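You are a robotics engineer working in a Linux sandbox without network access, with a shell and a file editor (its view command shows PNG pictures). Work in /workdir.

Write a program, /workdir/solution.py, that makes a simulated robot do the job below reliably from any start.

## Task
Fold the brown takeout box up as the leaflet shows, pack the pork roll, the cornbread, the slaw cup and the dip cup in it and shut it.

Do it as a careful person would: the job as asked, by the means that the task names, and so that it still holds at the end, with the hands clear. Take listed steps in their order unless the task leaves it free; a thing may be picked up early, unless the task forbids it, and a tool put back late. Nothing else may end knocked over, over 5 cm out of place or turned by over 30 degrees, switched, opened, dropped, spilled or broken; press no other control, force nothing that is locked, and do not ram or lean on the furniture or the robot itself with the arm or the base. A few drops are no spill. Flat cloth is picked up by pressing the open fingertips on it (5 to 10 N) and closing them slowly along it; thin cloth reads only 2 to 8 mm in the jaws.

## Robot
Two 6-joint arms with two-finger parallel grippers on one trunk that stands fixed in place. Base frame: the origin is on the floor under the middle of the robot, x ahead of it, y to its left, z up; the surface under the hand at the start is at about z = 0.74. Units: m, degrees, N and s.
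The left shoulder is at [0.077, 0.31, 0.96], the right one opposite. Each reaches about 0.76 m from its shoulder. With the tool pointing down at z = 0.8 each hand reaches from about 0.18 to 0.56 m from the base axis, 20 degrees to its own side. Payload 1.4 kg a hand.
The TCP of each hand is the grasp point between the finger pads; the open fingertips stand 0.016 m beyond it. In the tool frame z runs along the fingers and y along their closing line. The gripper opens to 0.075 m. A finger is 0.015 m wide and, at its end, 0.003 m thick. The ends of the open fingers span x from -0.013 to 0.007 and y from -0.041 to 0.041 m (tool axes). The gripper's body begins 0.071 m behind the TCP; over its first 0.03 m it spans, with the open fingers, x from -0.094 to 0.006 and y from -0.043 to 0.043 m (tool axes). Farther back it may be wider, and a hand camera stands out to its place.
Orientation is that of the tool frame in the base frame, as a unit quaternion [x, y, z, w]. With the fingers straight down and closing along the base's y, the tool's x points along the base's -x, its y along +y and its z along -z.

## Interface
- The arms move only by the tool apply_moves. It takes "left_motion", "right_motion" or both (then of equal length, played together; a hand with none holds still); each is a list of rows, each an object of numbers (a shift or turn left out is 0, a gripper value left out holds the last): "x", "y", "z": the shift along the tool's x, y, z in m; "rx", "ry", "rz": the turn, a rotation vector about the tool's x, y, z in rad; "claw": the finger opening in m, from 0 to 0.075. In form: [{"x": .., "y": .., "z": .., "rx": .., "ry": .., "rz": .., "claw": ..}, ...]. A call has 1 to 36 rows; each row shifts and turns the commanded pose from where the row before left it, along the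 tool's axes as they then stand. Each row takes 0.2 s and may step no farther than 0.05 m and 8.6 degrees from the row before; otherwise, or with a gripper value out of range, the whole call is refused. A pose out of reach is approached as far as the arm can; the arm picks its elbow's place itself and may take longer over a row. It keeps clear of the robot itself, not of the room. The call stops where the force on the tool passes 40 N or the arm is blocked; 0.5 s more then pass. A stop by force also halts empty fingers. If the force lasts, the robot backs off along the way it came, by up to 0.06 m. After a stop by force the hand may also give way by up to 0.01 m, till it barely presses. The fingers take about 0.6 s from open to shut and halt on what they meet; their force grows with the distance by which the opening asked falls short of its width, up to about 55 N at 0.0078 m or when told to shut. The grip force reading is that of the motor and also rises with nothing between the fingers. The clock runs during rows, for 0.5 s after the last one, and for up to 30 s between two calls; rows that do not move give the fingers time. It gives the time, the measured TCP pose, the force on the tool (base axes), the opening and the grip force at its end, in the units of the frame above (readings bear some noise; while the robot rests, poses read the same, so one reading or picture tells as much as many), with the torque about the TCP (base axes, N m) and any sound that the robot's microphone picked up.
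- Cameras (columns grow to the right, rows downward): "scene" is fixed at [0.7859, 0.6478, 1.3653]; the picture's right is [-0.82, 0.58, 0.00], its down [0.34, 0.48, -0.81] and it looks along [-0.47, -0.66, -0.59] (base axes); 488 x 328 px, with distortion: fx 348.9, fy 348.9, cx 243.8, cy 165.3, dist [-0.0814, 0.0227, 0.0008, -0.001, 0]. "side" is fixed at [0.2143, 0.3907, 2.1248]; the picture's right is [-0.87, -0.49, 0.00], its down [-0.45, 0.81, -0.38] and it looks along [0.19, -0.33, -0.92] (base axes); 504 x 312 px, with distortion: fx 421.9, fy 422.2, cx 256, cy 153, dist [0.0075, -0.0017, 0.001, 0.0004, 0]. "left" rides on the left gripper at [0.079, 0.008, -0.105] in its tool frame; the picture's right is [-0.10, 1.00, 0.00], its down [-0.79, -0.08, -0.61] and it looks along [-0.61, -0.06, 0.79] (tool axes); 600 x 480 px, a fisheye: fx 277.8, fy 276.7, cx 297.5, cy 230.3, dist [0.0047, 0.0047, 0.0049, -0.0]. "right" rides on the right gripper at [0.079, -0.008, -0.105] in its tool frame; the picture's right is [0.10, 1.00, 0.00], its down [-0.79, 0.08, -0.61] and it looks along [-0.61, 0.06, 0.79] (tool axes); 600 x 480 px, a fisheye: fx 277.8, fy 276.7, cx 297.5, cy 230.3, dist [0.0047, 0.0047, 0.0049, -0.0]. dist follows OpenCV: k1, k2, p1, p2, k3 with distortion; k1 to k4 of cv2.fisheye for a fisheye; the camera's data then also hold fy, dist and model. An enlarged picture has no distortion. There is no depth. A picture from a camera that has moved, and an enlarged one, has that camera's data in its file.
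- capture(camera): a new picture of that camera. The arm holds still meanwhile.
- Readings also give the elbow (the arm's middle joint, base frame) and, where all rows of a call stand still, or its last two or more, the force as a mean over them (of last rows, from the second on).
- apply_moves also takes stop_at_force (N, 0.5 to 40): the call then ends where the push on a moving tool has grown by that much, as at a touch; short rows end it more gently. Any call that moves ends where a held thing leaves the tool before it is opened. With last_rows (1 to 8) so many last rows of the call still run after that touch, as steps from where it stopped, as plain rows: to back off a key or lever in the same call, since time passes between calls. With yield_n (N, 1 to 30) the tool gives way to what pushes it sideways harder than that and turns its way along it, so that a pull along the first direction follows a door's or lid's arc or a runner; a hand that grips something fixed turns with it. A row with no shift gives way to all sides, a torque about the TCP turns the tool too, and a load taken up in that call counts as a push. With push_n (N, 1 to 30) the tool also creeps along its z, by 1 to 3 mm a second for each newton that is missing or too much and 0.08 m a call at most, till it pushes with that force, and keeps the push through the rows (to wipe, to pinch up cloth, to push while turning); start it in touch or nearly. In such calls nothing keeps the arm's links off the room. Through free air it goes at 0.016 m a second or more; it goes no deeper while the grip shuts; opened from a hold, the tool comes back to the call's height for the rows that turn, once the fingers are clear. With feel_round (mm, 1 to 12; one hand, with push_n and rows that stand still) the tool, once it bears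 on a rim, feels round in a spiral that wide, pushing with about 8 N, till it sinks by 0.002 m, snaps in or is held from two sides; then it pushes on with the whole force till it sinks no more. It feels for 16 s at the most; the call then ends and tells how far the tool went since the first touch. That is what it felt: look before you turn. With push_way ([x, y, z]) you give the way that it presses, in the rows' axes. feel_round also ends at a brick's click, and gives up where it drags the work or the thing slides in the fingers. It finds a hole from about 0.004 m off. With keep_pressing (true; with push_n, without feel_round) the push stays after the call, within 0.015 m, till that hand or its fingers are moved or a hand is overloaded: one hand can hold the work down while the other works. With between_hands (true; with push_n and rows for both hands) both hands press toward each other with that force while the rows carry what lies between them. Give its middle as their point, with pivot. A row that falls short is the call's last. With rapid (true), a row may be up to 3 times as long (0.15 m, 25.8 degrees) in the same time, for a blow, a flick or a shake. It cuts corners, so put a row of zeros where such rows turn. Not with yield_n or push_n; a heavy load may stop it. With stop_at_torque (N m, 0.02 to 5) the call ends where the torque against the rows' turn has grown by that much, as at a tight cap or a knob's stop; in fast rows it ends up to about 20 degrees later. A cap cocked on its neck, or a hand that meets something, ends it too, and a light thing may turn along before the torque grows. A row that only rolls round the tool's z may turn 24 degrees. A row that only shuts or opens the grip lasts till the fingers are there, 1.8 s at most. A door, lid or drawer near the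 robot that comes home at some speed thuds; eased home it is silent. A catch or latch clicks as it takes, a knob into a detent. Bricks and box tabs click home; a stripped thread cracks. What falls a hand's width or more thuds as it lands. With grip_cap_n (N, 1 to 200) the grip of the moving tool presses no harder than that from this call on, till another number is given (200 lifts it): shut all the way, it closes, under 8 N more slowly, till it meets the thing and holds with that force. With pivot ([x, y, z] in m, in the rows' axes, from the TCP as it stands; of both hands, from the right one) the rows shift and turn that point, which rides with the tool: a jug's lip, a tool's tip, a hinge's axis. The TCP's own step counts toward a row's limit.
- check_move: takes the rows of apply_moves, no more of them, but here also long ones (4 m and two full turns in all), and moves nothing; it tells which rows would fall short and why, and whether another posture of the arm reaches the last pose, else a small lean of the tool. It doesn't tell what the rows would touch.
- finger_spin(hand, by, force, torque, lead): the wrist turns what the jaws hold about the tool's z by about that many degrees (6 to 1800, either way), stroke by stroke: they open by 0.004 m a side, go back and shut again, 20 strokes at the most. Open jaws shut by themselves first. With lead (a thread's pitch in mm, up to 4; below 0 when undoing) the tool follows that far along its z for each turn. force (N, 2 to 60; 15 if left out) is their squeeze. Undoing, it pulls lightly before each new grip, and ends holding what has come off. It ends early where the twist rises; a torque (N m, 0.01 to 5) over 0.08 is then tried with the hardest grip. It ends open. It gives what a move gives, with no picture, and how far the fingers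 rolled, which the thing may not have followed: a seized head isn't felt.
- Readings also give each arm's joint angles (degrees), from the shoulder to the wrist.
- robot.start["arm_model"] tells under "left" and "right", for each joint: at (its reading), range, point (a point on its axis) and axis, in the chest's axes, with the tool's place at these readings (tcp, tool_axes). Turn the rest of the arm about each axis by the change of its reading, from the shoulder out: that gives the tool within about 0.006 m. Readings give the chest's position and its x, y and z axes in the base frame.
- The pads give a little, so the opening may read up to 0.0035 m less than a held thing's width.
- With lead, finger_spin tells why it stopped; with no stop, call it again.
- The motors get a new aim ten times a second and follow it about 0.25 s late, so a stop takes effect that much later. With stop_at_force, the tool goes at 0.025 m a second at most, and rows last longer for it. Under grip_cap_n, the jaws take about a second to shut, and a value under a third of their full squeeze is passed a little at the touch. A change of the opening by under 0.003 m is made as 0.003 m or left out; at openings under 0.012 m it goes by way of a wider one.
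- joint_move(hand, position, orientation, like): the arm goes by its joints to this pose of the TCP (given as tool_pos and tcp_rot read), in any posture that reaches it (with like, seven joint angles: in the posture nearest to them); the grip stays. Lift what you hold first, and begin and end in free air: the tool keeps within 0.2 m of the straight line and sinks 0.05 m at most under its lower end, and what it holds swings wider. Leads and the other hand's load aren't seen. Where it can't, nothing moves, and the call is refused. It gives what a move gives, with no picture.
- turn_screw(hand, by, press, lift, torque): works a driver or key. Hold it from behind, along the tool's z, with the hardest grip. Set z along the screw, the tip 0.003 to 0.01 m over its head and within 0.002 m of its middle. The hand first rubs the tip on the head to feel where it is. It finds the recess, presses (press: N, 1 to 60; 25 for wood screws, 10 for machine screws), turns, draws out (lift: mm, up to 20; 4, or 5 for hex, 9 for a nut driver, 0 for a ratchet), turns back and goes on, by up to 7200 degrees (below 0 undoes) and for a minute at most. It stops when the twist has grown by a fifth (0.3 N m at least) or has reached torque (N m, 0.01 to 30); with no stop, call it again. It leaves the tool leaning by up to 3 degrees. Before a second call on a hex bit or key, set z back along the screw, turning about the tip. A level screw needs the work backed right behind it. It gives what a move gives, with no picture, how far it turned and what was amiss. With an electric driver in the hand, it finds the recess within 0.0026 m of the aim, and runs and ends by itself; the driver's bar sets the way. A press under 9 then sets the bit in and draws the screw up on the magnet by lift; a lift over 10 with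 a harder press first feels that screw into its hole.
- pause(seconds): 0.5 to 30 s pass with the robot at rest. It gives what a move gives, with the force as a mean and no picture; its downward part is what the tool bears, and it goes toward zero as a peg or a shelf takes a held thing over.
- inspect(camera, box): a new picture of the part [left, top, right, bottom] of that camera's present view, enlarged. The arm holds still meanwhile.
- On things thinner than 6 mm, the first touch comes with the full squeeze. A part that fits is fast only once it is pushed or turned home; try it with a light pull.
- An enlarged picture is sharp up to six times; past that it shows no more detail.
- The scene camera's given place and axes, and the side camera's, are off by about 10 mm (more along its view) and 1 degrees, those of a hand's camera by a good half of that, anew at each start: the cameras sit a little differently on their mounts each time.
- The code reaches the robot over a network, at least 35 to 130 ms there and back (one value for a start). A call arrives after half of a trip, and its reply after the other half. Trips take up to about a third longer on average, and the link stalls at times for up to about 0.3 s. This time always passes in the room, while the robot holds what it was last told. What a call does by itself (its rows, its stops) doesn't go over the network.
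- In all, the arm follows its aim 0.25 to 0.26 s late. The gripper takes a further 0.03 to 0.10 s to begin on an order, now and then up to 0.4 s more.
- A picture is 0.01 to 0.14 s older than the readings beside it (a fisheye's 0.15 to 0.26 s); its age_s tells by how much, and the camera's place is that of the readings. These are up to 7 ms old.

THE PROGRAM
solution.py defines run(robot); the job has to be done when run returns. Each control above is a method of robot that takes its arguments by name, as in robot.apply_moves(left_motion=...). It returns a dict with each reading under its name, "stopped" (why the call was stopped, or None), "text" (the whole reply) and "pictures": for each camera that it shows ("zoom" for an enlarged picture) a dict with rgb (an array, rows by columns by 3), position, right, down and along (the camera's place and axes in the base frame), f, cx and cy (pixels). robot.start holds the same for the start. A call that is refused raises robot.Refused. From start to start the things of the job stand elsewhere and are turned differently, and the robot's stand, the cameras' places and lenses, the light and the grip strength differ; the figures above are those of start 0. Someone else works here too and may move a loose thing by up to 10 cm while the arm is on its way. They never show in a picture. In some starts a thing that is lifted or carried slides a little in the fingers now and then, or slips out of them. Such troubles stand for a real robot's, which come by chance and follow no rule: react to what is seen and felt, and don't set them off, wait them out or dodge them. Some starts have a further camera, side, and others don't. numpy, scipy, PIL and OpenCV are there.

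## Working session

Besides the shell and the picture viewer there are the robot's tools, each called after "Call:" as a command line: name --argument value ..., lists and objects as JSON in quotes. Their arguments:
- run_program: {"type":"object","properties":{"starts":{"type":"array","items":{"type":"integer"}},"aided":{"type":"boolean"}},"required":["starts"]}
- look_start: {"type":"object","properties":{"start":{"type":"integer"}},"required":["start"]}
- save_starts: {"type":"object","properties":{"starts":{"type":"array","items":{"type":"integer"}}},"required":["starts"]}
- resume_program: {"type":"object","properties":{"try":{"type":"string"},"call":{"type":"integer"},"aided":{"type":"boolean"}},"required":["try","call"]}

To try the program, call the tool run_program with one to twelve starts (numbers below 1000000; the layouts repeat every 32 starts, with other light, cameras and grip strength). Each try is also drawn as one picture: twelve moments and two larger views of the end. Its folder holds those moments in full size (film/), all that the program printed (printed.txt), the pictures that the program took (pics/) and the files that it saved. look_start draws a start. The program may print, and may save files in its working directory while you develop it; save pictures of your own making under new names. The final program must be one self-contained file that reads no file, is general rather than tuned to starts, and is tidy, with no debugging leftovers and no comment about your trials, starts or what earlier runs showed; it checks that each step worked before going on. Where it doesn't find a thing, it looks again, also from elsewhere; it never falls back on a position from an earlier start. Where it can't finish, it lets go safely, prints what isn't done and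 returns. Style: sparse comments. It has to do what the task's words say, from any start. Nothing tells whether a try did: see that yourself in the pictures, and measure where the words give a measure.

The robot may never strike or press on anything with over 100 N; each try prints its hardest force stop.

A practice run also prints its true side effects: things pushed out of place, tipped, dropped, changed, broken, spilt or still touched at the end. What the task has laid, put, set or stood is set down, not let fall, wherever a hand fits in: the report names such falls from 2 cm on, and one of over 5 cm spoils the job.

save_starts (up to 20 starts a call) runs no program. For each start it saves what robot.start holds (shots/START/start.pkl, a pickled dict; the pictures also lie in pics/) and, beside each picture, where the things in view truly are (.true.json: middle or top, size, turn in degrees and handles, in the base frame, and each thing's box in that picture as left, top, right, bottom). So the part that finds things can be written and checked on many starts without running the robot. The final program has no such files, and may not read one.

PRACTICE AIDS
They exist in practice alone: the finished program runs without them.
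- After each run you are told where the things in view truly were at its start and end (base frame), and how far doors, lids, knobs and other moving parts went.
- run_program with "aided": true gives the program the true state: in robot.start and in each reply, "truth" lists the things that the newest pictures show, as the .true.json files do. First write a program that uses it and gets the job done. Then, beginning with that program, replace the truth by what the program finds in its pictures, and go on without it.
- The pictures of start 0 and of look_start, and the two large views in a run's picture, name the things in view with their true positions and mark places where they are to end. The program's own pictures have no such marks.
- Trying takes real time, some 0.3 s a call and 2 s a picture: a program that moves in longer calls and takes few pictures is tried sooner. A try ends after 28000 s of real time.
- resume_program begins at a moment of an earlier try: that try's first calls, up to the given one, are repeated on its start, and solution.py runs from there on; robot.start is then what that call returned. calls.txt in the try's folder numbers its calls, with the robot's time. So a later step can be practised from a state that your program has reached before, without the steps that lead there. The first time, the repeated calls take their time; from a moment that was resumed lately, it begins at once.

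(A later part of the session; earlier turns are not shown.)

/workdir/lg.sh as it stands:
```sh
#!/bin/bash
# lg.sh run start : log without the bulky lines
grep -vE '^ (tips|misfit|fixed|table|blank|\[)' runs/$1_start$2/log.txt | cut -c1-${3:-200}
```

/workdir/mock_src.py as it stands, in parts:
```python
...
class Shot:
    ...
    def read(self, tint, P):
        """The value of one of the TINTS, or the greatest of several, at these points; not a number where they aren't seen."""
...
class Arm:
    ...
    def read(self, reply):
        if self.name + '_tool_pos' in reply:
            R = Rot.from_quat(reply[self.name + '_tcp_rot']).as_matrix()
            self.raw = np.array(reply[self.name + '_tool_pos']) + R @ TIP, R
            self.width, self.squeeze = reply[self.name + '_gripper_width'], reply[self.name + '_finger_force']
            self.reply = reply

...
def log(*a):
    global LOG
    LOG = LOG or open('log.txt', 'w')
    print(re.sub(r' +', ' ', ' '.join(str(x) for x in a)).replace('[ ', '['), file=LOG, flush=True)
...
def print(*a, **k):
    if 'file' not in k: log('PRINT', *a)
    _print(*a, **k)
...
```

```bash
cd /workdir && ./lg.sh 088 12 150 | sed -n '/== near (try 1)/,$p' | sed -n '150,330p' | grep -vE 'FOOD|seen|leg |down |shut |fit |press A|close A' | head -110; ./lg.sh 087 17 150 | grep -E 'crease|held|^== |LOOK' | head -40
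```

```text
 haul 1.00 right 1 [391.8 -23.3 120.2] [370. -90. 141.2]
 glance right 140 0.96 143 [0.2 -0.1 0.2]
 wall far 2.7 20.6 <396 -21 121> near=81 nfe=-20 far=85 fbe=-10 ffe=-10
 left [0.3 0.1 2.1] <375 -87 142 t2> near=81 far=84 fbe=-10 ffe=-10
 LOOK 397 True err [0.8 -0.2 0.1] near=81/81 nbe=-21/? nfe=-21/-20 far=84/84 fbe=-10/-10 ffe=-10/? 
 try near [370. -70. 141.2] cost 4.05 merit 0.88
 haul 1.00 right 1 [371.3 -90.6 141.3] [370. -70. 141.2]
 glance right 137 0.94 143 [0.8 -2.6 1.2]
 wall far 2.7 19.8 <373 -85 142> near=81 nfe=-20 far=84 fbe=-10 ffe=-10
 left [-0. 0.8 0.4] <376 -63 142 t1> near=81 nfe=-20 far=83 fbe=-10 ffe=-10
 LOOK 414 True err [1.5 -0.8 -0. ] near=81/81 nbe=-21/? nfe=-21/-20 far=83/83 fbe=-10/-10 ffe=-10/? 
 try near [373.1 -67.2 141.2] cost 4.09 merit 0.82
 pair 0.35 far front ear right z [0. -0.5 -0.9] x [0.6 0.7 -0.4] pin [50. -120.] [-0. 0.3 -0.9]
 pin left [0.2 1.2 -2.6]
 glance right 44 0.88 50 [1.3 -1.4 0.1]
 426 ffe 5 err [-2 -4 2] pin [0 0] <376 -63 142> far=85 ffe=-2
 427 ffe 26 err [1 1 -1] pin [0 0] <376 -63 142> far=93 ffe=13
 428 ffe 46 err [-9 -2 -2] pin [0 0] <376 -63 142> far=96 ffe=19
 429 ffe 67 err [-16 4 -3] pin [2 -1] <368 -60 139 t1> far=101 ffe=19
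 430 ffe 88 err [-23 8 -2] pin [12 -2] <345 -47 132 t1> far=105 ffe=19
 431 ffe 109 err [-23 -2 -1] pin [20 2] <326 -37 127 t2> far=112 ffe=20
 432 ffe 129 err [-10 -27 12] pin [20 4] <325 -38 127 t2> far=115 ffe=22
PRINT Trouble at the step "far front ear": the far front ear panel is stuck
 LOOK 441 True err [-0.8 -0.1 0.3] near=82/81 nbe=-20/? nfe=-21/-20 far=86/85 fbe=-10/-10 ffe=5/5 
== near (try 2) call 445 t 564 cpu 61 [321.8 -41.5 126.5]
 try near [370. -70. 141.2] cost 4.04 merit 0.88
 haul 1.00 right 1 [321.8 -41.5 126.5] [370. -70. 141.2]
 glance right 143 0.95 150 [-0.9 0.9 -1.3]
 wall far 2.7 19.9 <327 -38 127> near=81 nfe=-20 far=86 fbe=-10 ffe=5
 left [1. -0.2 0.2] <375 -66 142> near=81 nfe=-20 far=86 fbe=-10 ffe=5
 LOOK 462 True err [-0.3 -1.1 0.1] near=82/81 nbe=-20/? nfe=-21/-20 far=85/85 fbe=-10/-10 ffe=5/? 
 pair 0.88 near left z [-0.4 0.3 -0.9] x [0.1 1. 0.2] pin [-40. -0.] [0.1 -0.1 -1. ]
 pin right [-0.6 -1.9 -3.3]
 glance left 69 0.88 76 [1.2 0.6 -2.1]
 473 near 100 err [-6 3 1] pin [2 -1] <375 -66 142> near=103 nfe=-20
 474 near 118 err [3 1 -1] pin [2 -1] <375 -66 142> near=110 nfe=-20
 475 near 136 err [4 1 -1] pin [1 -1] <375 -66 142> near=128 nfe=-20
 crease short 1.1 a 133.9 sunk 0.0 [1.5 -0. 5.6] <375 -66 142> near=135
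 crease short -0.8 a 145.0 sunk 11.1 [0.7 0. 11.2] <375 -66 142> near=144
 crease short -0.2 a 153.2 sunk 19.4 [0.3 -0. 16. ] <375 -66 142> near=152
 held <375 -66 142> near=152 nbe=-46 nfe=-46 far=85 fbe=-10 ffe=5
 LOOK 488 True err [-0.7 -1.6 0.1] near=87/87 nbe=-22/-22 nfe=-22/-22 far=85/85 fbe=-10/-10 ffe=4/? 
== far front ear (try 2) call 488 t 619 cpu 69 [369.9 -71. 141.3]
 try far front ear [370. -10. 133.2] cost 3.79 merit 0.18
 try far front ear [370. -50. 133.2] cost 3.82 merit 0.42
 try far front ear [370. -30. 149.2] cost 3.86 merit 0.42
 try far front ear [350. -30. 109.2] cost 3.88 merit 0.71
 haul 1.00 right 1 [369.9 -71. 141.3] [350. -30. 109.2]
 glance right 97 0.93 115 [2.5 -1.4 -1.9]
 wall near 2.7 19.7 <374 -66 142> near=86 nbe=-22 nfe=-22 far=85 ffe=5
 left [14.6 -3.8 2.4] <394 -20 121 t3> back=3 near=86 nbe=-22 nfe=-22 far=84 ffe=5
 LOOK 507 True err [0.5 -1.6 0.3] near=85/84 nbe=-22/-22 nfe=-22/-22 far=85/84 fbe=-10/-10 ffe=5/? 
 try far front ear [370. -10. 133.2] cost 3.79 merit 0.16
 try far front ear [370. -50. 133.2] cost 3.81 merit 0.41
 try far front ear [370. -30. 149.2] cost 3.86 merit 0.41
 try far front ear [350. -30. 109.2] cost 3.89 merit 0.71
 haul 1.00 left 1 [390.1 -24. 120.5] [350. -30. 109.2]
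 glance left 98 0.93 101 [0.2 -0.2 -1.2]
 wall near 2.7 19.4 <394 -19 121> near=85 nbe=-22 nfe=-22 far=84 fbe=-10
 left [23.2 -11.9 4.6] <398 -32 118 t3> back=2 near=81 nbe=-21 nfe=-22 far=84 fbe=-10
 LOOK 524 True err [0.2 -1.2 -0.1] near=79/78 nbe=-18/-18 nfe=-18/-18 far=85/? fbe=-10/-10 ffe=5/? 
 try near [370. -70. 141.2] cost 4.05 merit 0.88
 haul 1.00 right 1 [395.7 -23.6 120.1] [370. -70. 141.2]
 glance right 144 0.98 144 [0.7 -0.5 -0.2]
 wall far 2.3 24.6 <400 -19 121> near=78 nfe=-18 far=84 fbe=-10 ffe=5
 left [-1. -0.6 0.4] <376 -62 141 t1> near=78 nfe=-18 far=84 fbe=-10 ffe=5
 LOOK 542 True err [0.5 -1.1 -0.1] near=78/78 nbe=-18/? nfe=-18/-18 far=84/84 fbe=-10/-10 ffe=4/? 
 try near [372.1 -65.5 141.1] cost 4.04 merit 0.88
 pair 0.26 far front ear right z [0. -0.5 -0.9] x [0.6 0.7 -0.4] pin [50. -120.] [-0. 0.3 -0.9]
 pin left [1.1 -0.8 -2.8]
 glance right 31 0.92 38 [-0.7 -0.8 -0.4]
 554 ffe 17 err [-2 -5 8] pin [0 0] <376 -61 142> far=85 ffe=7
 555 ffe 36 err [0 0 -3] pin [0 -2] <376 -61 142> far=95 ffe=20
 556 ffe 55 err [-12 -2 -4] pin [0 -2] <376 -61 141> far=98 ffe=20
 557 ffe 74 err [-19 7 -5] pin [4 -1] <360 -56 136 t1> far=102 ffe=20
 558 ffe 93 err [-23 9 -4] pin [14 0] <338 -43 130 t1> far=107 ffe=21
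 559 ffe 112 err [-19 -7 3] pin [19 2] <327 -37 127 t2> far=112 ffe=22
 560 ffe 131 err [-9 -29 12] pin [19 3] <326 -38 127 t2> far=114 ffe=23
PRINT Trouble at the step "far front ear": the far front ear panel is stuck
 LOOK 569 True err [-0.4 -0.2 0.1] near=79/78 nbe=-16/? nfe=-18/-18 far=86/85 fbe=-10/-10 ffe=6/6 
== near (try 3) call 573 t 739 cpu 97 [323.2 -41.6 126.3]
 try near [370. -70. 141.2] cost 4.04 merit 0.88
 haul 1.00 right 1 [323.2 -41.6 126.3] [370. -70. 141.2]
 glance right 136 0.93 147 [-0.9 -0.7 -0.8]
 wall far 2.7 19.6 <328 -39 127> near=78 nfe=-18 far=85 fbe=-10 ffe=6
 left [-0.8 -0.7 0.1] <375 -65 142 t1> near=78 nfe=-18 far=85 fbe=-10 ffe=6
 LOOK 591 True err [0.2 -0.3 0. ] near=78/78 nbe=-16/? nfe=-18/-18 far=85/85 fbe=-10/-10 ffe=7/? 
 pair 0.88 near left z [-0.4 0.3 -0.9] x [0.1 1. 0.2] pin [-40. 0.] [0.1 -0.1 -1. ]
 pin right [-1.4 0.3 -3.6]
 glance left 68 0.89 76 [1.1 0.5 -1.7]
 600 near 98 err [-1 -1 0] pin [1 0] <375 -65 142> near=97 nfe=-18
 601 near 117 err [2 -2 -3] pin [1 0] <375 -65 142> near=112 nfe=-18
 602 near 136 err [5 0 -3] pin [0 0] <375 -65 142> near=130 nfe=-18
 crease short 1.0 a 136.6 sunk 0.0 [2. -0. 5.6] <375 -65 142> near=138
 crease short 0.0 a 144.6 sunk 8.0 [0.9 -0. 11.2] <375 -65 142> near=145
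 crease short 0.3 a 151.2 sunk 14.6 [0.6 0. 16. ] <375 -65 142> near=151
 crease short 0.7 a 158.3 sunk 21.7 [0.7 -0. 16. ] <375 -65 142> near=157
 held <375 -65 142> near=157 nbe=-66 nfe=-62 far=85 fbe=-10 ffe=6
 LOOK 616 True err [-0.1 -0.9 0.1] near=90/90 nbe=-31/-30 nfe=-29/-29 far=85/85 fbe=-9/-10 ffe=7/? 
== far front ear (try 3) call 616 t 794 cpu 105 [370.5 -69.3 141.3]
 try far front ear [370. -10. 133.2] cost 3.79 merit 0.17
 try far front ear [370. -30. 149.2] cost 3.86 merit 0.37
 try far front ear [350. -30. 109.2] cost 3.88 merit 0.71
 haul 1.00 right 1 [370.5 -69.3 141.3] [350. -30. 109.2]
 glance right 81 0.72 106 [0.4 -1. 0.3]
 wall near 2.7 20.0 <376 -66 141> near=90 nbe=-30 nfe=-29 far=85 ffe=6
 left [13.2 -8.9 1.9] <391 -28 120 t3> back=3 near=89 nbe=-30 nfe=-29 far=85 ffe=6
 LOOK 636 True err [0.1 -0.7 0. ] near=87/86 nbe=-31/-30 nfe=-29/-29 far=86/85 fbe=-10/-10 ffe=7/? 
 try far front ear [370. -10. 133.2] cost 3.79 merit 0.20
 try far front ear [370. -30. 149.2] cost 3.86 merit 0.40
== near (try 1) call 46 t 68 cpu 10 [421.1 -213.4 175.6]
 LOOK 57 False err [2. 0. -1.] near=10/16 WRONG 
 LOOK 69 False err [0. 0. 0.] near=10/25 WRONG ['near']
 crease short 1.0 a 135.2 sunk 0.0 [0.1 0. 5.6] <411 -213 176> near=135
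 crease short 0.9 a 140.0 sunk 0.0 [0.3 -0. 11.2] <411 -213 176> near=139
 crease short 0.4 a 145.5 sunk 0.0 [0.4 -0. 15. ] <411 -213 176> near=143
 crease short 0.5 a 148.9 sunk 3.3 [0.3 0. 15. ] <411 -213 176> near=146
 crease short 1.0 a 149.8 sunk 4.3 [0.4 -0. 14.8] <411 -213 176> near=147
 crease short 1.0 a 150.2 sunk 4.7 [0.5 0. 14.8] <411 -213 176> near=148
 crease short 1.0 a 150.5 sunk 4.9 [0.6 0. 14.7] <411 -213 176> near=148
 crease short 0.8 a 152.4 sunk 6.8 [0.7 -0. 14.7] <411 -213 176> near=150
 crease short 0.7 a 155.8 sunk 10.2 [0.7 0. 14.5] <411 -213 176> near=154
 crease short 0.9 a 159.7 sunk 14.2 [0.7 0. 14.2] <411 -213 176> near=159
 held <411 -213 176> near=159 nbe=-71 nfe=-71
 LOOK 104 True err [-0.3 0.8 -0.7] near=92/92 nbe=0/-34 nfe=0/-34 WRONG ['near back ear', 'near front ear']
== far (try 1) call 104 t 148 cpu 16 [419.8 -212.6 175.9]
 LOOK 137 True err [-0.6 0.7 -0.3] near=91/91 nbe=-34/-34 nfe=-34/-34 
 LOOK 152 True err [-0.5 0.8 -0.5] near=91/91 nbe=-34/-34 nfe=-34/-34 
 LOOK 164 True err [-0.4 0.6 -0.5] near=91/91 nbe=-34/-34 nfe=-34/-34 
 LOOK 177 True err [-0.1 0.2 -0.5] near=91/91 nbe=-34/-34 nfe=-34/-34 
 LOOK 191 True err [0.4 -0.7 -0.3] near=90/91 nbe=-34/-34 nfe=-34/-34 
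 LOOK 204 True err [-0.2 0.6 -0.1] near=90/91 nbe=-34/-34 nfe=-34/-34 
 LOOK 217 True err [-0.8 0.9 -0.4] near=91/91 nbe=-34/-34 nfe=-34/-34 
 LOOK 231 True err [-0.7 1.4 -0.4] near=90/91 nbe=-34/-34 nfe=-34/-34 
 LOOK 242 True err [-1.3 0.6 -0.5] near=92/91 nbe=-34/? nfe=-36/-34 far=6/7 
 LOOK 254 True err [-1.4 0.8 -0.6] near=94/91 nbe=-34/? nfe=-36/-34 far=17/19 
 crease short -0.3 a 136.3 sunk 0.0 [-0. -0. 5.6] <417 -188 174> far=135
 crease short -1.5 a 141.2 sunk 0.0 [-0.1 0. 9.9] <417 -188 174> far=139
 crease short -1.7 a 144.0 sunk 0.0 [-0.4 -0. 10. ] <417 -188 174> far=142
 crease short -1.7 a 144.4 sunk 0.3 [-0.6 -0. 10. ] <417 -188 174> far=142
 crease short -1.6 a 144.6 sunk 0.6 [-0.7 0. 10.1] <417 -188 174> far=142
 crease short -1.7 a 144.8 sunk 0.7 [-0.9 0. 10.1] <417 -188 174> far=142
 crease short -1.5 a 145.0 sunk 0.9 [-1. -0. 10.1] <417 -188 174> far=143
 crease short -1.5 a 145.1 sunk 1.1 [-1.1 -0. 10.1] <417 -188 174> far=143
 crease short -1.6 a 145.2 sunk 1.2 [-1.2 -0. 10.1] <417 -188 174> far=143
 crease short -1.5 a 145.1 sunk 1.1 [-1.4 -0. 10.1] <417 -188 174> far=143
 crease short -1.5 a 145.1 sunk 1.1 [-1.5 0. 10.1] <417 -188 174> far=143
 held <417 -188 174> near=91 nbe=-34 nfe=-34 far=143 fbe=-19 ffe=-19
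 LOOK 294 True err [-0.3 0.5 -0.8] near=92/91 nbe=-34/-34 nfe=-34/-34 far=85/85 fbe=0/-7 
== far front ear (try 1) call 294 t 403 cpu 55 [424.9 -187.9 173.8]
```

```bash
cd /workdir && for s in 17 1 2 3 5 10 9 7 13; do echo "--- $s"; python3 - <<E
import re
L=open('runs/088_start$s/log.txt').read().split('\n')
for i,l in enumerate(L):
    if l.startswith(' pair') and ' ear ' in l:
        out=[]
        for m in L[i+1:i+22]:
            if m.startswith((' held','PRINT',' pair')): break
            g=re.search(r'(?:near|far)=(\d+) [nf][fb]e=(-?\d+)',m)
            if g and ' err ' in m: out.append('%s/%s'%(g[2],g[1]))
        print(re.sub(r' pin.*','',l[6:]).replace(' ear',''),'|',' '.join(out[:9]))
E
done; grep -n "TRUNK =" -A3 src/*.py; grep -n "def body" -A32 src/a_core.py src/b_model.py | cut -d- -f3- | head -70
```

```text
--- 17
0.65 far front left z [-0.1 0.6 -0.8] x [0.6 -0.6 -0.6] | 4/87 23/87 41/84 67/84 86/82 108/82 122/82 138/80
0.69 near front right z [-0.1 0.1 -1. ] x [0.4 0.9 0. ] | 0/87 18/90 34/92 64/91 81/91 110/87 122/86 143/81
0.64 far back right z [-0.1 -0.6 -0.8] x [0.3 0.7 -0.6] | 5/80 18/84 26/87 58/87 78/87 107/84 122/82 152/79
0.83 near back right z [-0.2 -0.3 -0.9] x [0.1 -1. 0.3] | -0/79 16/79 37/82 60/82 85/82 105/82 130/82 147/80
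--- 1
0.64 far front right z [0.2 -0.3 -0.9] x [0. 1. -0.3] | -4/86 13/86 35/90 42/93 42/96
0.66 far front left z [-0.4 0.5 -0.8] x [0.8 -0.3 -0.6] | 27/84 44/83 58/81 72/81 94/81 108/81 128/80 140/80
0.89 near front left z [-0.1 0.2 -1. ] x [-0. 1. 0.2] | -2/86 15/86 34/86 60/86 83/86 107/85 127/84 148/83
0.81 far back right z [0.1 -0.6 -0.8] x [0. 0.8 -0.6] | -1/80 14/83 33/83 58/83 82/83 107/83 125/81 154/78
0.61 near back right z [-0. -0.2 -1. ] x [-0.6 0.8 -0.1] | -7/81 12/83 34/83 48/84 61/92 96/92 127/92 153/90
--- 2
0.73 far front left z [-0. 0.6 -0.8] x [0.1 -0.8 -0.6] | 7/87 17/90 32/92 62/91 82/89 109/84 122/83 144/82
0.87 near front left z [-0.1 0.3 -0.9] x [0.5 0.9 0.2] | 4/84 20/84 38/84 67/84 85/84 108/82 128/80 150/79
0.69 far back right z [0. -0.6 -0.8] x [0.2 0.7 -0.6] | 3/82 18/86 24/87 62/87 75/87 101/86 122/82 141/79
0.83 near back right z [-0.1 -0.6 -0.8] x [0.6 -0.6 0.5] | 6/77 22/79 39/79 64/79 83/79 111/79 125/79 155/77
--- 3
0.79 far front right z [0. -0.2 -1. ] x [0.3 0.9 -0.2] | -4/89 20/91 34/92 75/90 83/86 104/86 120/86 146/86
0.81 near front left z [-0.3 0.2 -0.9] x [0.4 0.9 -0. ] | 4/86 22/86 37/86 59/86 82/84 105/82 125/82 146/82
0.63 far back right z [-0.1 -0.6 -0.8] x [0. 0.8 -0.6] | 6/83 29/92 59/92 79/91 104/86 128/82 150/81
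0.68 near back right z [0.1 -0.1 -1. ] x [-1. 0.1 -0.1] | -0/84 16/87 37/87 65/86 82/86 103/85 123/85 148/84
--- 5
0.69 far front left z [0.1 0.6 -0.8] x [0.3 -0.8 -0.6] | 2/84 19/84 35/84 64/84 79/84 105/82 120/81 146/82
0.75 near front left z [-0. 0.3 -0.9] x [0.7 0.7 0.2] | 4/85 20/85 39/86 56/86 83/86 103/85 126/82 148/80
0.73 far back right z [0. -0.6 -0.8] x [0.2 0.7 -0.6] | 7/81 17/84 27/87 60/87 80/87 106/83 125/80 144/77
0.84 near back right z [-0. -0.5 -0.9] x [0.6 -0.7 0.4] | 6/80 22/81 44/82 58/82 88/82 104/82 132/80 147/80
--- 10
0.64 far front right z [0.2 -0.3 -0.9] x [-0.3 0.9 -0.3] | 2/87 16/88 34/93 34/94 34/100 35/106
0.85 far front right z [0.2 -0.1 -1. ] x [-0.7 0.7 -0.2] | 28/87 38/88 44/88 95/88 79/82 118/85 112/81 170/73
0.81 near front left z [-0.3 0.2 -0.9] x [0.4 0.9 0.1] | -10/86 12/86 29/86 54/86 80/86 100/86 132/84 143/79
0.71 far back right z [0.6 -0.3 -0.8] x [-0.5 0.6 -0.6] | -3/76 16/81 33/86 57/86 81/86 112/88 121/88 139/70
--- 9
--- 7
0.70 far front right z [0.3 -0.2 -0.9] x [-0.3 0.9 -0.3] | 2/84 17/84 36/84 72/87 75/86 110/85 116/85 146/79
0.83 near front left z [-0.2 -0.1 -1. ] x [0.1 1. -0.1] | 3/84 20/84 41/84 65/84 88/84 105/84 137/83 142/82
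0.70 far back right z [0. 0. -1.] x [1. -0.3 0. ] | -2/79 18/80 36/81 63/81 77/81 110/80 110/80 144/76
0.62 near back left z [-0.5 0.2 -0.9] x [0.8 -0.3 -0.5] | -1/85 12/89 33/89 55/89 60/90 98/91 122/91 148/81
--- 13
0.64 far front left z [0.1 0.5 -0.9] x [0.2 -0.9 -0.5] | -5/87 16/88 28/91 40/93 59/92 91/92 94/93 120/83
0.88 near front left z [-0.2 0.1 -1. ] x [0.3 0.9 0. ] | 6/82 21/84 38/86 64/86 84/86 108/82 125/80 150/80
0.60 far back right z [0. -0.6 -0.8] x [0.2 0.8 -0.6] | -3/83 16/84 26/86 54/86 76/86 99/86 125/81 141/79
0.80 near back right z [-0. -0.6 -0.8] x [0.6 -0.6 0.5] | 4/80 25/80 38/82 62/82 84/82 107/82 131/79 147/78
src/b_model.py:338:TRUNK = [(vec(*middle), np.eye(3), vec(*half)) for middle, half in (
src/b_model.py-339-    ((0.03, 0, 0.826), (0.134, 0.435, 0.035)), ((0, 0, 0.9), (0.14, 0.12, 0.06)),
src/b_model.py-340-    ((0.06, 0.3, 0.94), (0.055, 0.05, 0.1)), ((0.06, -0.3, 0.94), (0.055, 0.05, 0.1)))]
src/b_model.py-341-
src/b_model.py:291:def body(name, q, width=0.0):
    pts, R = links(name, q)
    swing, slope = rz(q[..., 0]), q[..., 1] + q[..., 2]
    parts = (pts[4], R, hand_balls(width)), (pts[2], swing @ ry(slope + q[..., 3]), WRIST_BALLS), (pts[2], swing @ ry(slope), FOREARM_BALLS)
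    centres = [p[..., None, :] + balls[:, :3] @ np.swapaxes(axes, -1, -2) for p, axes, balls in parts]
    return np.concatenate(centres, -2).astype(np.float32), np.concatenate([balls[:, 3] for _, _, balls in parts]).astype(np.float32)


def coarse(centres, radii):
    keep = (radii > 0.0075) | (np.arange(len(radii)) < 2)
    return centres[..., keep, :], radii[keep]


def bulk(centres, radii):
    keep = np.nonzero(radii > 0.0195)[0]
    return centres[..., keep, :], radii[keep]


def slab_gap(centres, radii, slabs):
    flat = centres.reshape(-1, 3).T
    gap = np.ones(flat.shape[1], np.float32)
    for middle, R, half in slabs:
        d = np.abs(np.float32(R.T) @ flat - np.float32(middle @ R)[:, None]) - np.float32(half)[:, None]
        gap = np.minimum(gap, np.sqrt((np.maximum(d, 0) ** 2).sum(0)) + np.minimum(d.max(0), 0))
    return (gap.reshape(centres.shape[:-1]) - radii).min(-1)


def ball_gap(centres, radii, others, other_radii):
    flat = centres.reshape(-1, 3)
    pairs = (-2 * others) @ flat.T
    pairs += (others ** 2).sum(1)[:, None] + np.float32(1e-6)
    pairs += (flat ** 2).sum(1)
    np.sqrt(np.abs(pairs, out=pairs), out=pairs)
```

```bash
cd /workdir && ls runs/088_start12 | head -20; ls runs/088_start12/film | head -20; ls runs/088_start12/pics | sed -n 1,400p | awk -F_ '$1>=320 && $1<=345' | grep png
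```

```text
calls.txt
ck_214.pkl
ck_319.pkl
ck_445.pkl
ck_488.pkl
ck_573.pkl
ck_616.pkl
ck_65.pkl
ck_690.pkl
film
film.png
log.txt
notes.pkl
pics
printed.txt
solution.py
00_0s.png
01_40s.png
02_76s.png
03_115s.png
04_165s.png
05_232s.png
06_287s.png
07_400s.png
08_549s.png
09_679s.png
10_802s.png
11_899s.png
328_right.png
```

```bash
cd /workdir && ls runs/088_start12/pics | wc -l; ls runs/088_start12/pics | grep png | head -40 | tr '\n' ' '; sed -n 1,163p src/a_core.py | grep -nE "^def |^[A-Z_, ]+ =" | head -60
```

```text
346
000_left.png 000_right.png 000_scene.png 000_side.png 005_right.png 008_right.png 012_right.png 016_right.png 020_right.png 023_right.png 027_right.png 030_right.png 035_left.png 039_left.png 042_left.png 046_left.png 050_left.png 053_left.png 057_left.png 060_left.png 064_zoom.png 065_zoom.png 066_scene.png 067_side.png 068_left.png 069_right.png 074_zoom.png 075_zoom.png 076_right.png 077_left.png 085_left.png 108_left.png 126_right.png 139_zoom.png 140_zoom.png 141_right.png 142_left.png 146_right.png 156_zoom.png 157_zoom.png 10:TABLE = 0.74
11:CARD = 0.003
12:WIDE = 0.075
13:UP = np.array([0.0, 0.0, 1.0])
14:ZERO = np.zeros(3)
15:TIP = np.array([0.0, 0.0, 0.016])
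16:WRIST = np.array([0.0447, 0.0, 0.182])
17:UPPER, FORE, HAND = 0.264, 0.2522, 0.074
18:GAINS = np.array([80.0, 80, 80, 10, 10, 10])
19:LIMITS = np.array([[-148, -88, 16, -88, -88, -118], [173, 118, 175, 88, 88, 118]])
20:SIDE = {'left': 1, 'right': -1}
21:RANDOM = np.random.default_rng(1)
28:def vec(*v):
32:def combos(*axes):
36:def norm(v):
40:def unit(v):
45:def capped(v, most):
49:def expm(v):
53:def logm(R):
57:def sind(a):
61:def cosd(a):
65:def about(k, a):
66:    R = np.zeros(np.shape(a) + (3, 3))
75:def rx(a):
79:def ry(a):
83:def rz(a):
87:def hor(az):
91:def lean(az, tilt):
96:def frame(z, x):
103:def azimuth(v):
107:def wrap(a):
111:def shoulder(name):
115:def ik(name, tip, R):
119:    L = rz(-a) @ R
132:def links(name, q):
135:    A = rz(a)
139:    R = A @ ry(sh + el + bend) @ rx(-yaw) @ rz(roll)
143:def fk(name, q):
148:def jacobian(name, q):
151:    A = rz(q[..., 0])
157:def loaded(name, q, force):
162:def slack(q):
```

View /workdir/runs/088_start12/film.png

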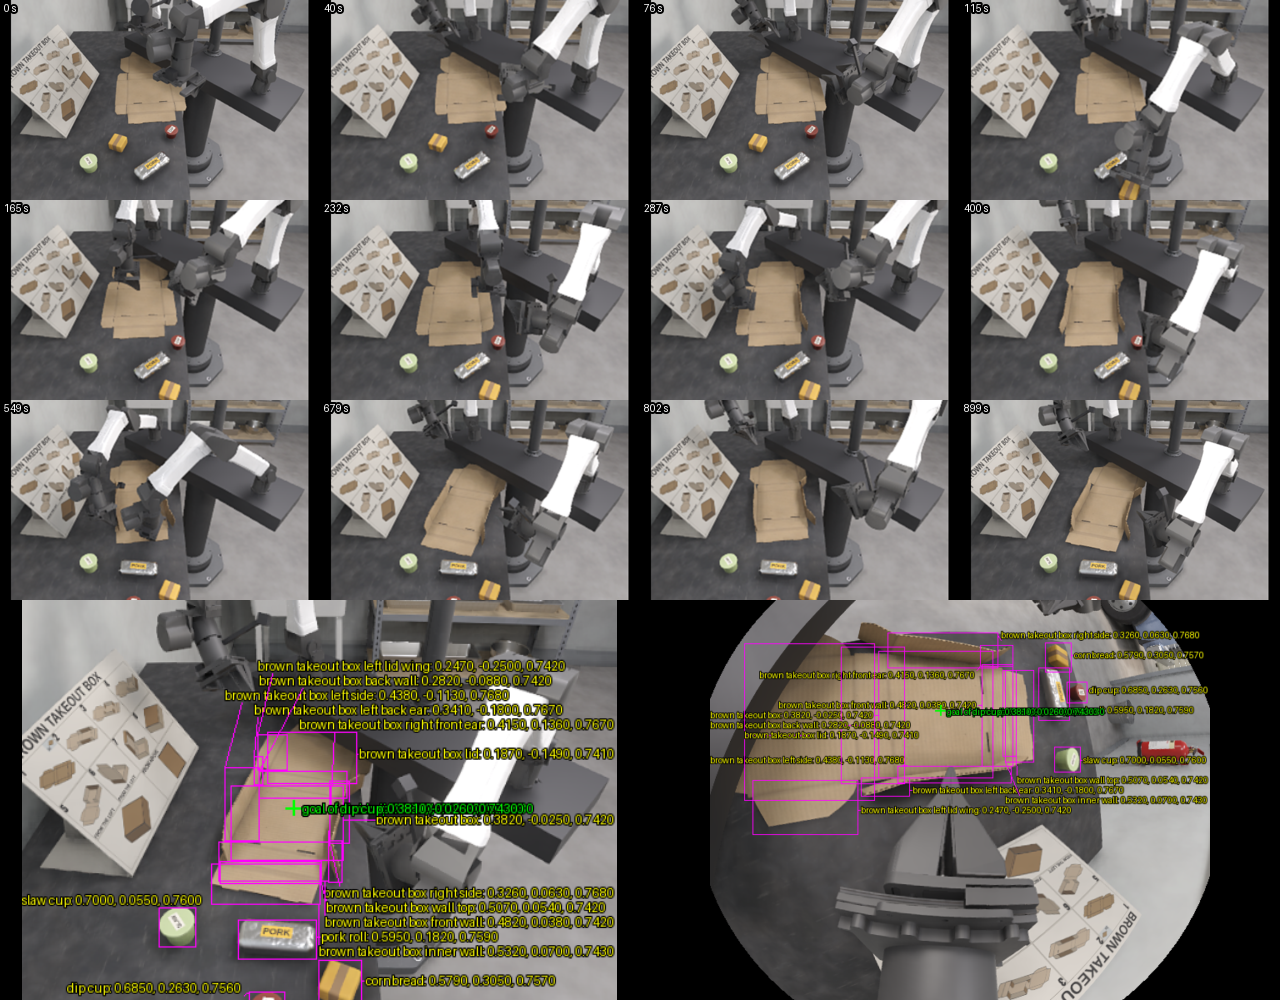

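```bash
cd /workdir && for s in 17 5; do echo "--- $s"; ./lg.sh 088 $s 130 | sed -n '/== top (try 1)/,$p' | grep -vE 'FOOD|seen|leg |down |shut |fit |press A|close A|glance' | sed -n '1,/== top (try 2)/p' | sed 's/<[^>]*>//' | sed -n '/ pair/,$p' | head -60; done; ls dev; grep -ln "click" runs/0[5-8]*/log.txt runs/0[5-8]*/printed.txt 2>/dev/null | head
```

```text
--- 17
 pair 0.92 top left z [-0.4 -0.1 -0.9] x [0.9 -0.1 -0.4] pin [-0. 60.] [-0.4 -0.5 -0.8]
 pin right [3.3 -3.5 -1.8]
 586 inner 0 20 0 err [-1 -1 -2] pin [0 0]  front=-0 top=19 inner=-0
 587 inner 8 27 4 err [0 0 -3] pin [0 0]  front=4 top=29 inner=3
 588 inner 22 27 4 err [-1 1 -2] pin [0 0]  front=12 top=36 inner=6
 589 inner 38 27 4 err [0 -5 -3] pin [0 0]  front=21 top=41 inner=8
 590 inner 55 27 4 err [0 1 2] pin [0 -1]  front=43 top=41 inner=8
 591 inner 72 27 4 err [0 2 2] pin [0 0]  front=61 top=42 inner=8
 592 inner 90 27 4 err [0 0 1] pin [0 0]  front=79 top=40 inner=8
 593 inner 55 22 2 err [0 1 -3] pin [0 0]  front=52 top=26 inner=3
 594 inner 45 22 2 err [1 1 1] pin [0 0]  front=44 top=25 inner=2
 595 inner 62 24 3 err [-2 2 4] pin [0 0]  front=59 top=27 inner=3
 596 inner 78 26 4 err [-2 2 2] pin [0 0]  front=76 top=29 inner=3
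 597 inner 90 35 6 err [-1 5 -1] pin [0 -1]  front=91 top=34 inner=5
 598 inner 90 80 -22 err [1 -12 2] pin [-1 1]  front=90 top=34 inner=4
 599 inner 90 80 10 err [3 -13 7] pin [-1 1]  front=92 top=46 inner=9
 600 inner 90 80 36 err [4 -18 12] pin [-1 2]  front=93 top=56 inner=5
 601 inner 90 80 57 err [4 -15 25] pin [-1 2]  front=93 top=59 inner=5
 602 inner 90 80 69 err [2 -18 32] pin [-1 2]  front=93 top=63 inner=5
 !! 603 apply_moves stopped in row 1 (left hand): the arm was blocked (hand on something outside); the commanded pose is now the m
PRINT Trouble at the step "top": the left arm was held up (stopped in row 1 (left hand): the arm was blocked (hand on something ou
 !! 605 joint_move 
 !! 607 joint_move 
 LOOK 613 True err [-1.7 0.7 -0.1] front=51/51 top=32/31 near=83/83 nbe=78/82 nfe=73/82 far=83/? fbe=85/85 ffe=84/82 WRONG ['near 
== top (try 2) call 617 t 789 cpu 81 [390.1 -197.4 -180.4]
--- 5
 pair 0.92 top left z [-0.4 -0.1 -0.9] x [0.9 -0.2 -0.4] pin [0. 60.] [-0.1 -0.8 -0.6]
 pin right [-3.7 -1.3 -3.1]
 563 inner 0 22 0 err [-3 -2 -1] pin [1 0]  front=-0 top=21 inner=-0
 564 inner 8 27 4 err [-3 0 0] pin [2 -1]  front=4 top=31 inner=3
 565 inner 22 27 4 err [-5 0 -1] pin [4 -1]  front=11 top=38 inner=6
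 566 inner 38 27 4 err [2 -5 -6] pin [4 -1]  front=15 top=45 inner=9
 567 inner 55 27 4 err [6 1 -1] pin [3 -3]  front=30 top=46 inner=9
 568 inner 72 27 4 err [6 -5 -1] pin [2 -1]  front=44 top=44 inner=8
 569 inner 90 27 4 err [3 7 3] pin [1 -1]  front=71 top=44 inner=8
 570 inner 55 22 2 err [-4 1 0] pin [0 0]  front=44 top=27 inner=2
 571 inner 45 22 2 err [-6 1 5] pin [0 0]  front=36 top=26 inner=2
 572 inner 62 24 3 err [-7 3 8] pin [0 0]  front=49 top=32 inner=4
 573 inner 78 26 4 err [-5 1 5] pin [0 -1]  front=62 top=34 inner=4
 574 inner 90 35 6 err [-5 11 4] pin [0 -1]  front=81 top=40 inner=6
 575 inner 90 80 -22 err [2 -17 2] pin [-1 1]  front=74 top=40 inner=6
 576 inner 90 80 10 err [10 -21 -13] pin [-1 1]  front=91 top=29 inner=3
 577 inner 90 80 36 err [11 -21 -4] pin [-1 1]  front=92 top=30 inner=3
 578 inner 90 80 57 err [11 -18 10] pin [-2 1]  front=93 top=31 inner=3
 579 inner 90 80 69 err [10 -17 22] pin [-2 1]  front=94 top=32 inner=3
 clamp 26.9 0.0 [-0.4 -16.8 5.9]  front=92 top=32 inner=2 near=81 nbe=82 nfe=100 far=80 fbe=80 ffe=99
 clamp 20.6 0.0 [-1.2 -15.3 3.9]  front=91 top=31 inner=3 near=81 nbe=82 nfe=95 far=80 fbe=80 ffe=95
 clamp 14.6 0.0 [-1.2 -12.8 3.3]  front=90 top=31 inner=3 near=81 nbe=82 nfe=93 far=80 fbe=80 ffe=93
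 clamp 8.8 0.1 [-1.5 -11.1 2.2]  front=89 top=31 inner=4 near=81 nbe=82 nfe=92 far=80 fbe=80 ffe=92
 clamp 0.0 31.1 [-2.5 -9.5 0.3]  front=90 top=34 inner=4 near=81 nbe=82 nfe=94 far=80 fbe=80 ffe=94
 LOOK 593 True err [-0.5 0. 0. ] front=46/51 top=75/24 inner=98/1 near=80/81 nbe=82/82 nfe=89/82 far=82/? fbe=78/? ffe=89/82 WRONG
== top (try 2) call 593 t 762 cpu 80 [379.1 -180.9 174.4]
act.py
act_old.py
cal.py
cam.py
core.py
dbg.py
do.py
food.py
front.py
lib0.py
lib1.py
model.py
plan.py
vis.py
x1.py
runs/072_start17/log.txt
```

```bash
cd /workdir && grep -n "click" runs/072_start17/log.txt | cut -c1-150; cut -c1-170 runs/072_start17/log.txt | head -70; ls runs | tr '\n' ' ' | cut -c1-1500 | tail -c 700
```

```text
3:NOTE left heard: click, click
14 40 [ 0.5 -1.  -2.7] [-4.6  3.8 17.4] 0.0092 33.6 [405 -244 175] fw=90 iw=110 ls=90 top=70
18 15 [ 1.8 -1.9 -5.2] [-3.5  4.3 19.2] 0.0098 18.3 [405 -244 175] fw=90 iw=101 ls=90 top=79
NOTE left heard: click, click
18 15 [ 1.8 -1.9 -5.3] [-2.8  2.6 19.9] 0.0098 18.3 [405 -244 175] fw=90 iw=101 ls=90 top=79
18 8 [  2.8  -1.8 -16.2] [ 0.4 -0.7 15.1] 0.0106 10.2 [405 -243 175] fw=90 iw=99 ls=90 top=81
[405 -243 175] fw=90 iw=99 ls=90 top=81
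best 0.9603429077667622 [-0.1 -0.1  0.1] [ 0.1 -0.5 -0.9] [ 0.5  0.8 -0.4] 0.040290453
3 [-0.6  1.7 -1.2] [-5.6 -1.   3.6] [404 -244 174] fw=90 iw=99 ls=90 top=81
7 [ 0.2  1.7 -1.6] [-5.5 -1.   8.1] [404 -244 174] fw=90 iw=99 ls=90 top=81
11 [-0.1  2.3 -2. ] [-4.9  0.3 11.7] [404 -244 174] fw=90 iw=99 ls=90 top=81
15 [ 0.1  2.8 -2.1] [-3.1 -0.4 16.2] [404 -244 174] fw=90 iw=99 ls=90 top=81
19 [ 0.6  3.3 -2.4] [-0.3 -0.5 20.1] [404 -244 174] fw=90 iw=99 ls=90 top=81
up [404 -244 174] fw=90 iw=99 lfe=90 ls=90 top=81
open [404 -245 174] fw=90 iw=98 lfe=90 ls=90 top=81
[404 -245 174] fw=90 iw=98 lfe=90 ls=90 top=81
tart17 048_start17 049_start17 050_start17 051_start17 052_start17 053_start17 054_start17 055_start17 056_start17 057_start17 058_start17 059_start17 060_start17 061_start17 062_start17 063_start17 064_start17 065_start17 066_start17 067_start17 068_start17 069_start17 070_start17 071_start17 072_start17 073_start17 074_start17 075_start17 076_start17 077_start17 078_start17 079_start17 080_start17 081_start17 082_start17 083_start17 084_start17 086_start0 086_start1 086_start2 086_start3 086_start4 086_start5 087_start1 087_start10 087_start17 087_start2 087_start3 087_start5 088_start1 088_start10 088_start12 088_start13 088_start17 088_start2 088_start3 088_start5 088_start7 088_start9 
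```

```bash
cd /workdir && grep -l "iw=" runs/06[5-9]_start17/log.txt runs/07[01]_start17/log.txt; for r in 070 071; do echo "-- $r"; cut -c1-150 runs/${r}_start17/log.txt | head -42; done; cat dev/front.py | head -90
```

```text
runs/065_start17/log.txt
runs/066_start17/log.txt
runs/067_start17/log.txt
runs/068_start17/log.txt
runs/069_start17/log.txt
runs/070_start17/log.txt
runs/071_start17/log.txt
-- 070
plan 0.85 left inner [58. 89. 96.] z [-0.6  0.  -0.8] x [ 0.8 -0.1 -0.6] pin [ 0. 60.] [ 0.  -0.3 -0.9] t 2
   inner -0 22 -1 err [-2.1 -1.7 -0.8] push [ 1.7 -0.5  1.9] pin [ 0.  -0.5] [403 -242 176] lfe=84 ls=89 top=22
   inner 8 27 4 err [-1.6 -3.1 -2.8] push [ 3.7 -1.6  5.3] pin [-0.2 -0.8] [403 -242 176] iw=4 lfe=84 ls=89 top=32
   inner 22 27 4 err [-1.1 -1.6 -1. ] push [ 4.3 -2.3  5.4] pin [-0.2 -0.8] [403 -242 176] fw=12 iw=6 lfe=84 ls=89 top=38
   inner 38 27 4 err [ -0.6 -10.1  -8.2] push [ 5.  -1.6  5.9] pin [-0.2 -0.9] [403 -242 176] fw=17 iw=8 lfe=84 ls=89 top=46
   inner 55 27 4 err [ -0.3 -10.7  -6.7] push [2.7 1.3 3.1] pin [-0.2 -0.8] [403 -242 176] fw=30 iw=10 lfe=84 ls=89 top=52
   inner 72 27 4 err [0.2 2.2 3.2] push [ 0.3  2.2 -0.9] pin [-0.2 -0.6] [403 -242 176] fw=63 iw=7 lfe=87 ls=87 top=43
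   inner 90 27 4 err [0.2 0.9 2.5] push [ 0.1  1.8 -1.5] pin [-0.3 -0.5] [403 -242 176] fw=80 iw=7 lfe=89 ls=87 top=42
   inner 55 22 2 err [ 1.7  1.1 -0.4] push [ 3.6 -3.1  4.8] pin [-0.   0.1] [403 -242 176] fw=54 iw=3 lfe=86 ls=87 top=29
   inner 45 22 2 err [1.2 3.1 6.3] push [-1.   0.8 -1.4] pin [-0.   0.1] [403 -242 176] fw=46 iw=2 lfe=84 ls=87 top=28
   inner 62 24 3 err [-0.5  1.3  3.8] push [-0.4  1.2 -0.7] pin [-0.1 -0.5] [403 -242 176] fw=62 iw=2 lfe=86 ls=87 top=28
   inner 78 26 4 err [-0.3  2.7  2.3] push [ 0.2  1.2 -0.7] pin [-0.1 -0.7] [403 -242 176] fw=78 iw=2 lfe=88 ls=87 top=31
   inner 90 35 6 err [ 0.7  3.4 -0.4] push [ 0.5  1.3 -1.7] pin [-0. -1.] [403 -242 176] fw=90 iw=5 lfe=91 ls=87 top=38
   inner 90 80 -22 err [ 0.2 -7.9  1.9] push [-0.5 -0.  -3.6] pin [0.1 0.1] [403 -242 176] fw=90 iw=6 lfe=91 ls=87 top=41
   inner 90 80 10 err [ 0.6 -7.3 -3.2] push [-0.5  0.6 -6.2] pin [-0.   0.1] [403 -242 176] fw=90 iw=11 lfe=91 ls=88 top=77
   inner 90 80 36 err [ 1.1 -6.6  0.1] push [-1.   1.  -9.8] pin [-0.   0.1] [403 -242 176] fw=90 iw=12 lfe=90 ls=90 top=98
   inner 90 80 57 err [-0.7  2.9  1.3] push [-1.1  0.9 -9.9] pin [-0.   0.1] [403 -242 176] fw=90 iw=30 lfe=90 ls=90 top=98
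   inner 90 80 69 err [ 0.5  0.6 -2.8] push [-0.4  0.1 -8.1] pin [-0.   0.1] [403 -242 176] fw=90 iw=53 lfe=90 ls=90 top=98
NOTE stopped in row 3 (left hand): the held thing left the tool; the commanded pose is now the measured one
clamp 0.0258 4.4 [-5.6  7.3 -1.5] [404 -243 176] fw=90 iw=61 lfe=90 ls=90 top=97
clamp 0.0224 12.6 [-5.8  6.5 -1.2] [404 -243 175] fw=90 iw=73 lfe=90 ls=90 top=88
clamp 0.0168 19.8 [-5.7  5.1 -0.9] [404 -243 175] fw=90 iw=93 lfe=91 ls=90 top=75
clamp 0.0104 15.5 [-5.9  3.  -0.4] [404 -244 175] fw=90 iw=109 lfe=91 ls=90 top=69
clamp 0.0092 33.5 [-5.5  2.9 -0.7] [405 -244 175] fw=90 iw=110 lfe=90 ls=90 top=70
down 0.0092 [-3.5  3.5 -2.7] [405 -244 175] fw=90 iw=110 lfe=90 ls=90 top=70
open [405 -244 175] fw=90 iw=106 lfe=90 ls=90 top=70
-- 071
open [405 -243 175] fw=64 iw=62 lfe=88 ls=90 top=56
3 [ 4.7 -1.5 -1.4] [ 1.1 -4.8  5.5] [405 -243 175] fw=50 iw=64 lfe=88 ls=90 top=57
8 [ 5.2 -2.1 -4.2] [-1.8  3.9 10.5] [405 -243 175] fw=50 iw=64 lfe=88 ls=90 top=57
13 [ 7.1 -1.8 -5.4] [ 1.4 -2.7 12.3] [405 -243 175] fw=50 iw=64 lfe=88 ls=90 top=57
18 [ 9.2 -1.9 -7.1] [ 0.6  1.1 18. ] [405 -243 175] fw=50 iw=64 lfe=88 ls=90 top=57
NOTE left stopped in row 3 (left hand): the arm was blocked (hand on something outside); the commanded pose is now the measured one
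24 [ 2.1 -2.6 -1. ] [ 0.7 -0.9  3.3] [405 -244 175] fw=50 iw=64 lfe=88 ls=90 top=57
NOTE left stopped in row 7 (left hand): the arm was blocked (hand on something outside); the commanded pose is now the measured one
30 [ 1.6  0.3 -0.8] [-0.8  2.7  1.3] [406 -244 175] fw=50 iw=64 lfe=88 ls=90 top=57
up [404 -244 175] fw=50 iw=63 lfe=88 ls=90 top=56
[404 -244 175] fw=50 iw=63 lfe=88 ls=90 top=56


CHAIN = ('front', 'top', 'inner')


class Rollover:
    """One finger carries the front wall up and the inner wall over; the other closes on the wall from outside."""

    def __init__(self, box, along, pitch, flip, under):
        self.box, self.along, self.pitch, self.flip = box, along, pitch, flip
        self.O, self.M = box.bent({'front': 0}).hinge('front')
        now = [box.angles[n] for n in CHAIN]
        self.steps = []
        for state, width, force, roll in ((now, 0, 0.5, under), ((6, 15, 5), 0, 1, under), ((14, 24, 10), 0, 1.5, under), ((26, 33, 16), 0, 1.5, under), ((42, 40, 22), 0, 1.5, under / 2), ((58, 46, 26), 0.03, 1.5, 0), ((74, 50, 30), 0.06, 2, 0), ((84, 56, 38), 0.06, 2.5, 0),
                                          ((88, 64, 48), 0.06, 3, 0), ((89, 72, 60), 0.05, 3, 0), ((90, 80, 72), 0.036, 3, 0), ((90, 86, 82), 0.02, 2, 0), ((90, 90, 90), 0.008, 1, 0)):
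            state = np.maximum(state, now)
            b = box.bent(dict(zip(CHAIN, state)))
            H, N = b.hinge('inner')
            R = self.axes(roll)
            P = H + N @ vec(0.036 if sum(state) < 60 else 0.039, along, 0)
            away = unit(vec(*-N[:2, 2], max(-N[2, 2], 0)))
            if sum(state) < 170:
                tip = P + away * standoff(b, 'inner', P, away, R[None])[0] + R[:, 1] * np.sign(R[:, 1] @ self.M[:, 0]) * width / 2
            else:
                tip = P + away * CARD / 2 + UP * lowest(R) + self.M[:, 0] * width / 2
            push = unit(N[:, 2] - 2 * away) * force if sum(state) < 150 else -UP * force - self.M[:, 0] * 1
            self.steps.append((tip, R, push, width, b))

    def axes(self, roll):
        return self.M @ ry(-roll) @ rx(self.pitch) @ frame(-UP, vec(0, self.flip, 0))

    def rate(self, hand, things):
        lee, room = 99, 1
        for tip, R, _, width, b in self.steps[::2]:
            a, c, _ = rate(hand, R[None], [(tip, b, CHAIN)], width, things)
            lee, room = min(lee, a[0]), min(room, c[0])
        return lee, room

    def swept(self, hand, n=8):
        parts = [coarse(*arm_balls(hand, tip, R, width)) for tip, R, _, width, _ in self.steps[:n]]
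        return np.concatenate([p[0] for p in parts]), np.concatenate([p[1] for p in parts])


def plan_front(B, things, hands=('left', 'right')):
    options = []
    for hand in hands:
        for along in (-0.025, 0, 0.025):
            for flip in (1, -1):
                for pitch in range(-30, 31, 10):
                    for under in (-20, 0):
                        f = Rollover(B, along, pitch, flip, under)
                        lee, room = f.rate(hand, things)
                        options.append((min(lee / 15, room / 0.01, 1) - abs(pitch) / 200 - under / 200, hand, f, lee, room))
    options.sort(key=lambda o: -o[0])
    best = None
    for score, hand, f, lee, room in options[:8]:
        if best and best[0] > score: break
        p = plan_pin('left' if hand == 'right' else 'right', [B.w(x, y, CARD) for x in (-0.06, 0, 0.06) for y in (0.0, 0.03)], [f.steps[0][4], f.steps[7][4]], things, f.swept(hand, 13))
        log(hand, f.along, f.pitch, f.flip, '%.2f lee %.0f room %.0f pin %.2f' % (score, lee, room * 1000, p[0]), B.b(p[1]) * 1000, np.round(p[3]))
        if best is None or min(score, p[0] + 0.25) > best[0]:
            best = min(score, p[0] + 0.25), hand, f, p
    return best


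def follow(a, h, way, look=None):
    spot, grip = h.goal
    anchor, counter, drift = h.pos, np.zeros(3), np.zeros(3)
    for k, (tip, R, push, width, b) in enumerate(way):
        for again in range(3):
            moved = (h.pos - anchor) * [1, 1, 0]
            counter -= moved * 60
            together(a, [(tip + moved + drift, R, push, ZERO, width, 2)], h, [(spot, grip, counter - push * [1, 1, 0] - UP * h.load)], step=0.02, grip_cap_n=30)
            error = tip + (h.pos - anchor) * [1, 1, 0] - a.pos
            drift = np.clip(drift + 0.7 * error, -0.025, 0.025)
            r = look() if look and again == 0 else a.last
            log([int(b.angles[n]) for n in CHAIN], 'err', -error @ b.R * 1000, 'push', a.push @ b.R, 'w %.0f' % (a.width * 1000), tstr(r))
            if a.short: return False
            if norm(error) < 0.006: break
    return True
```

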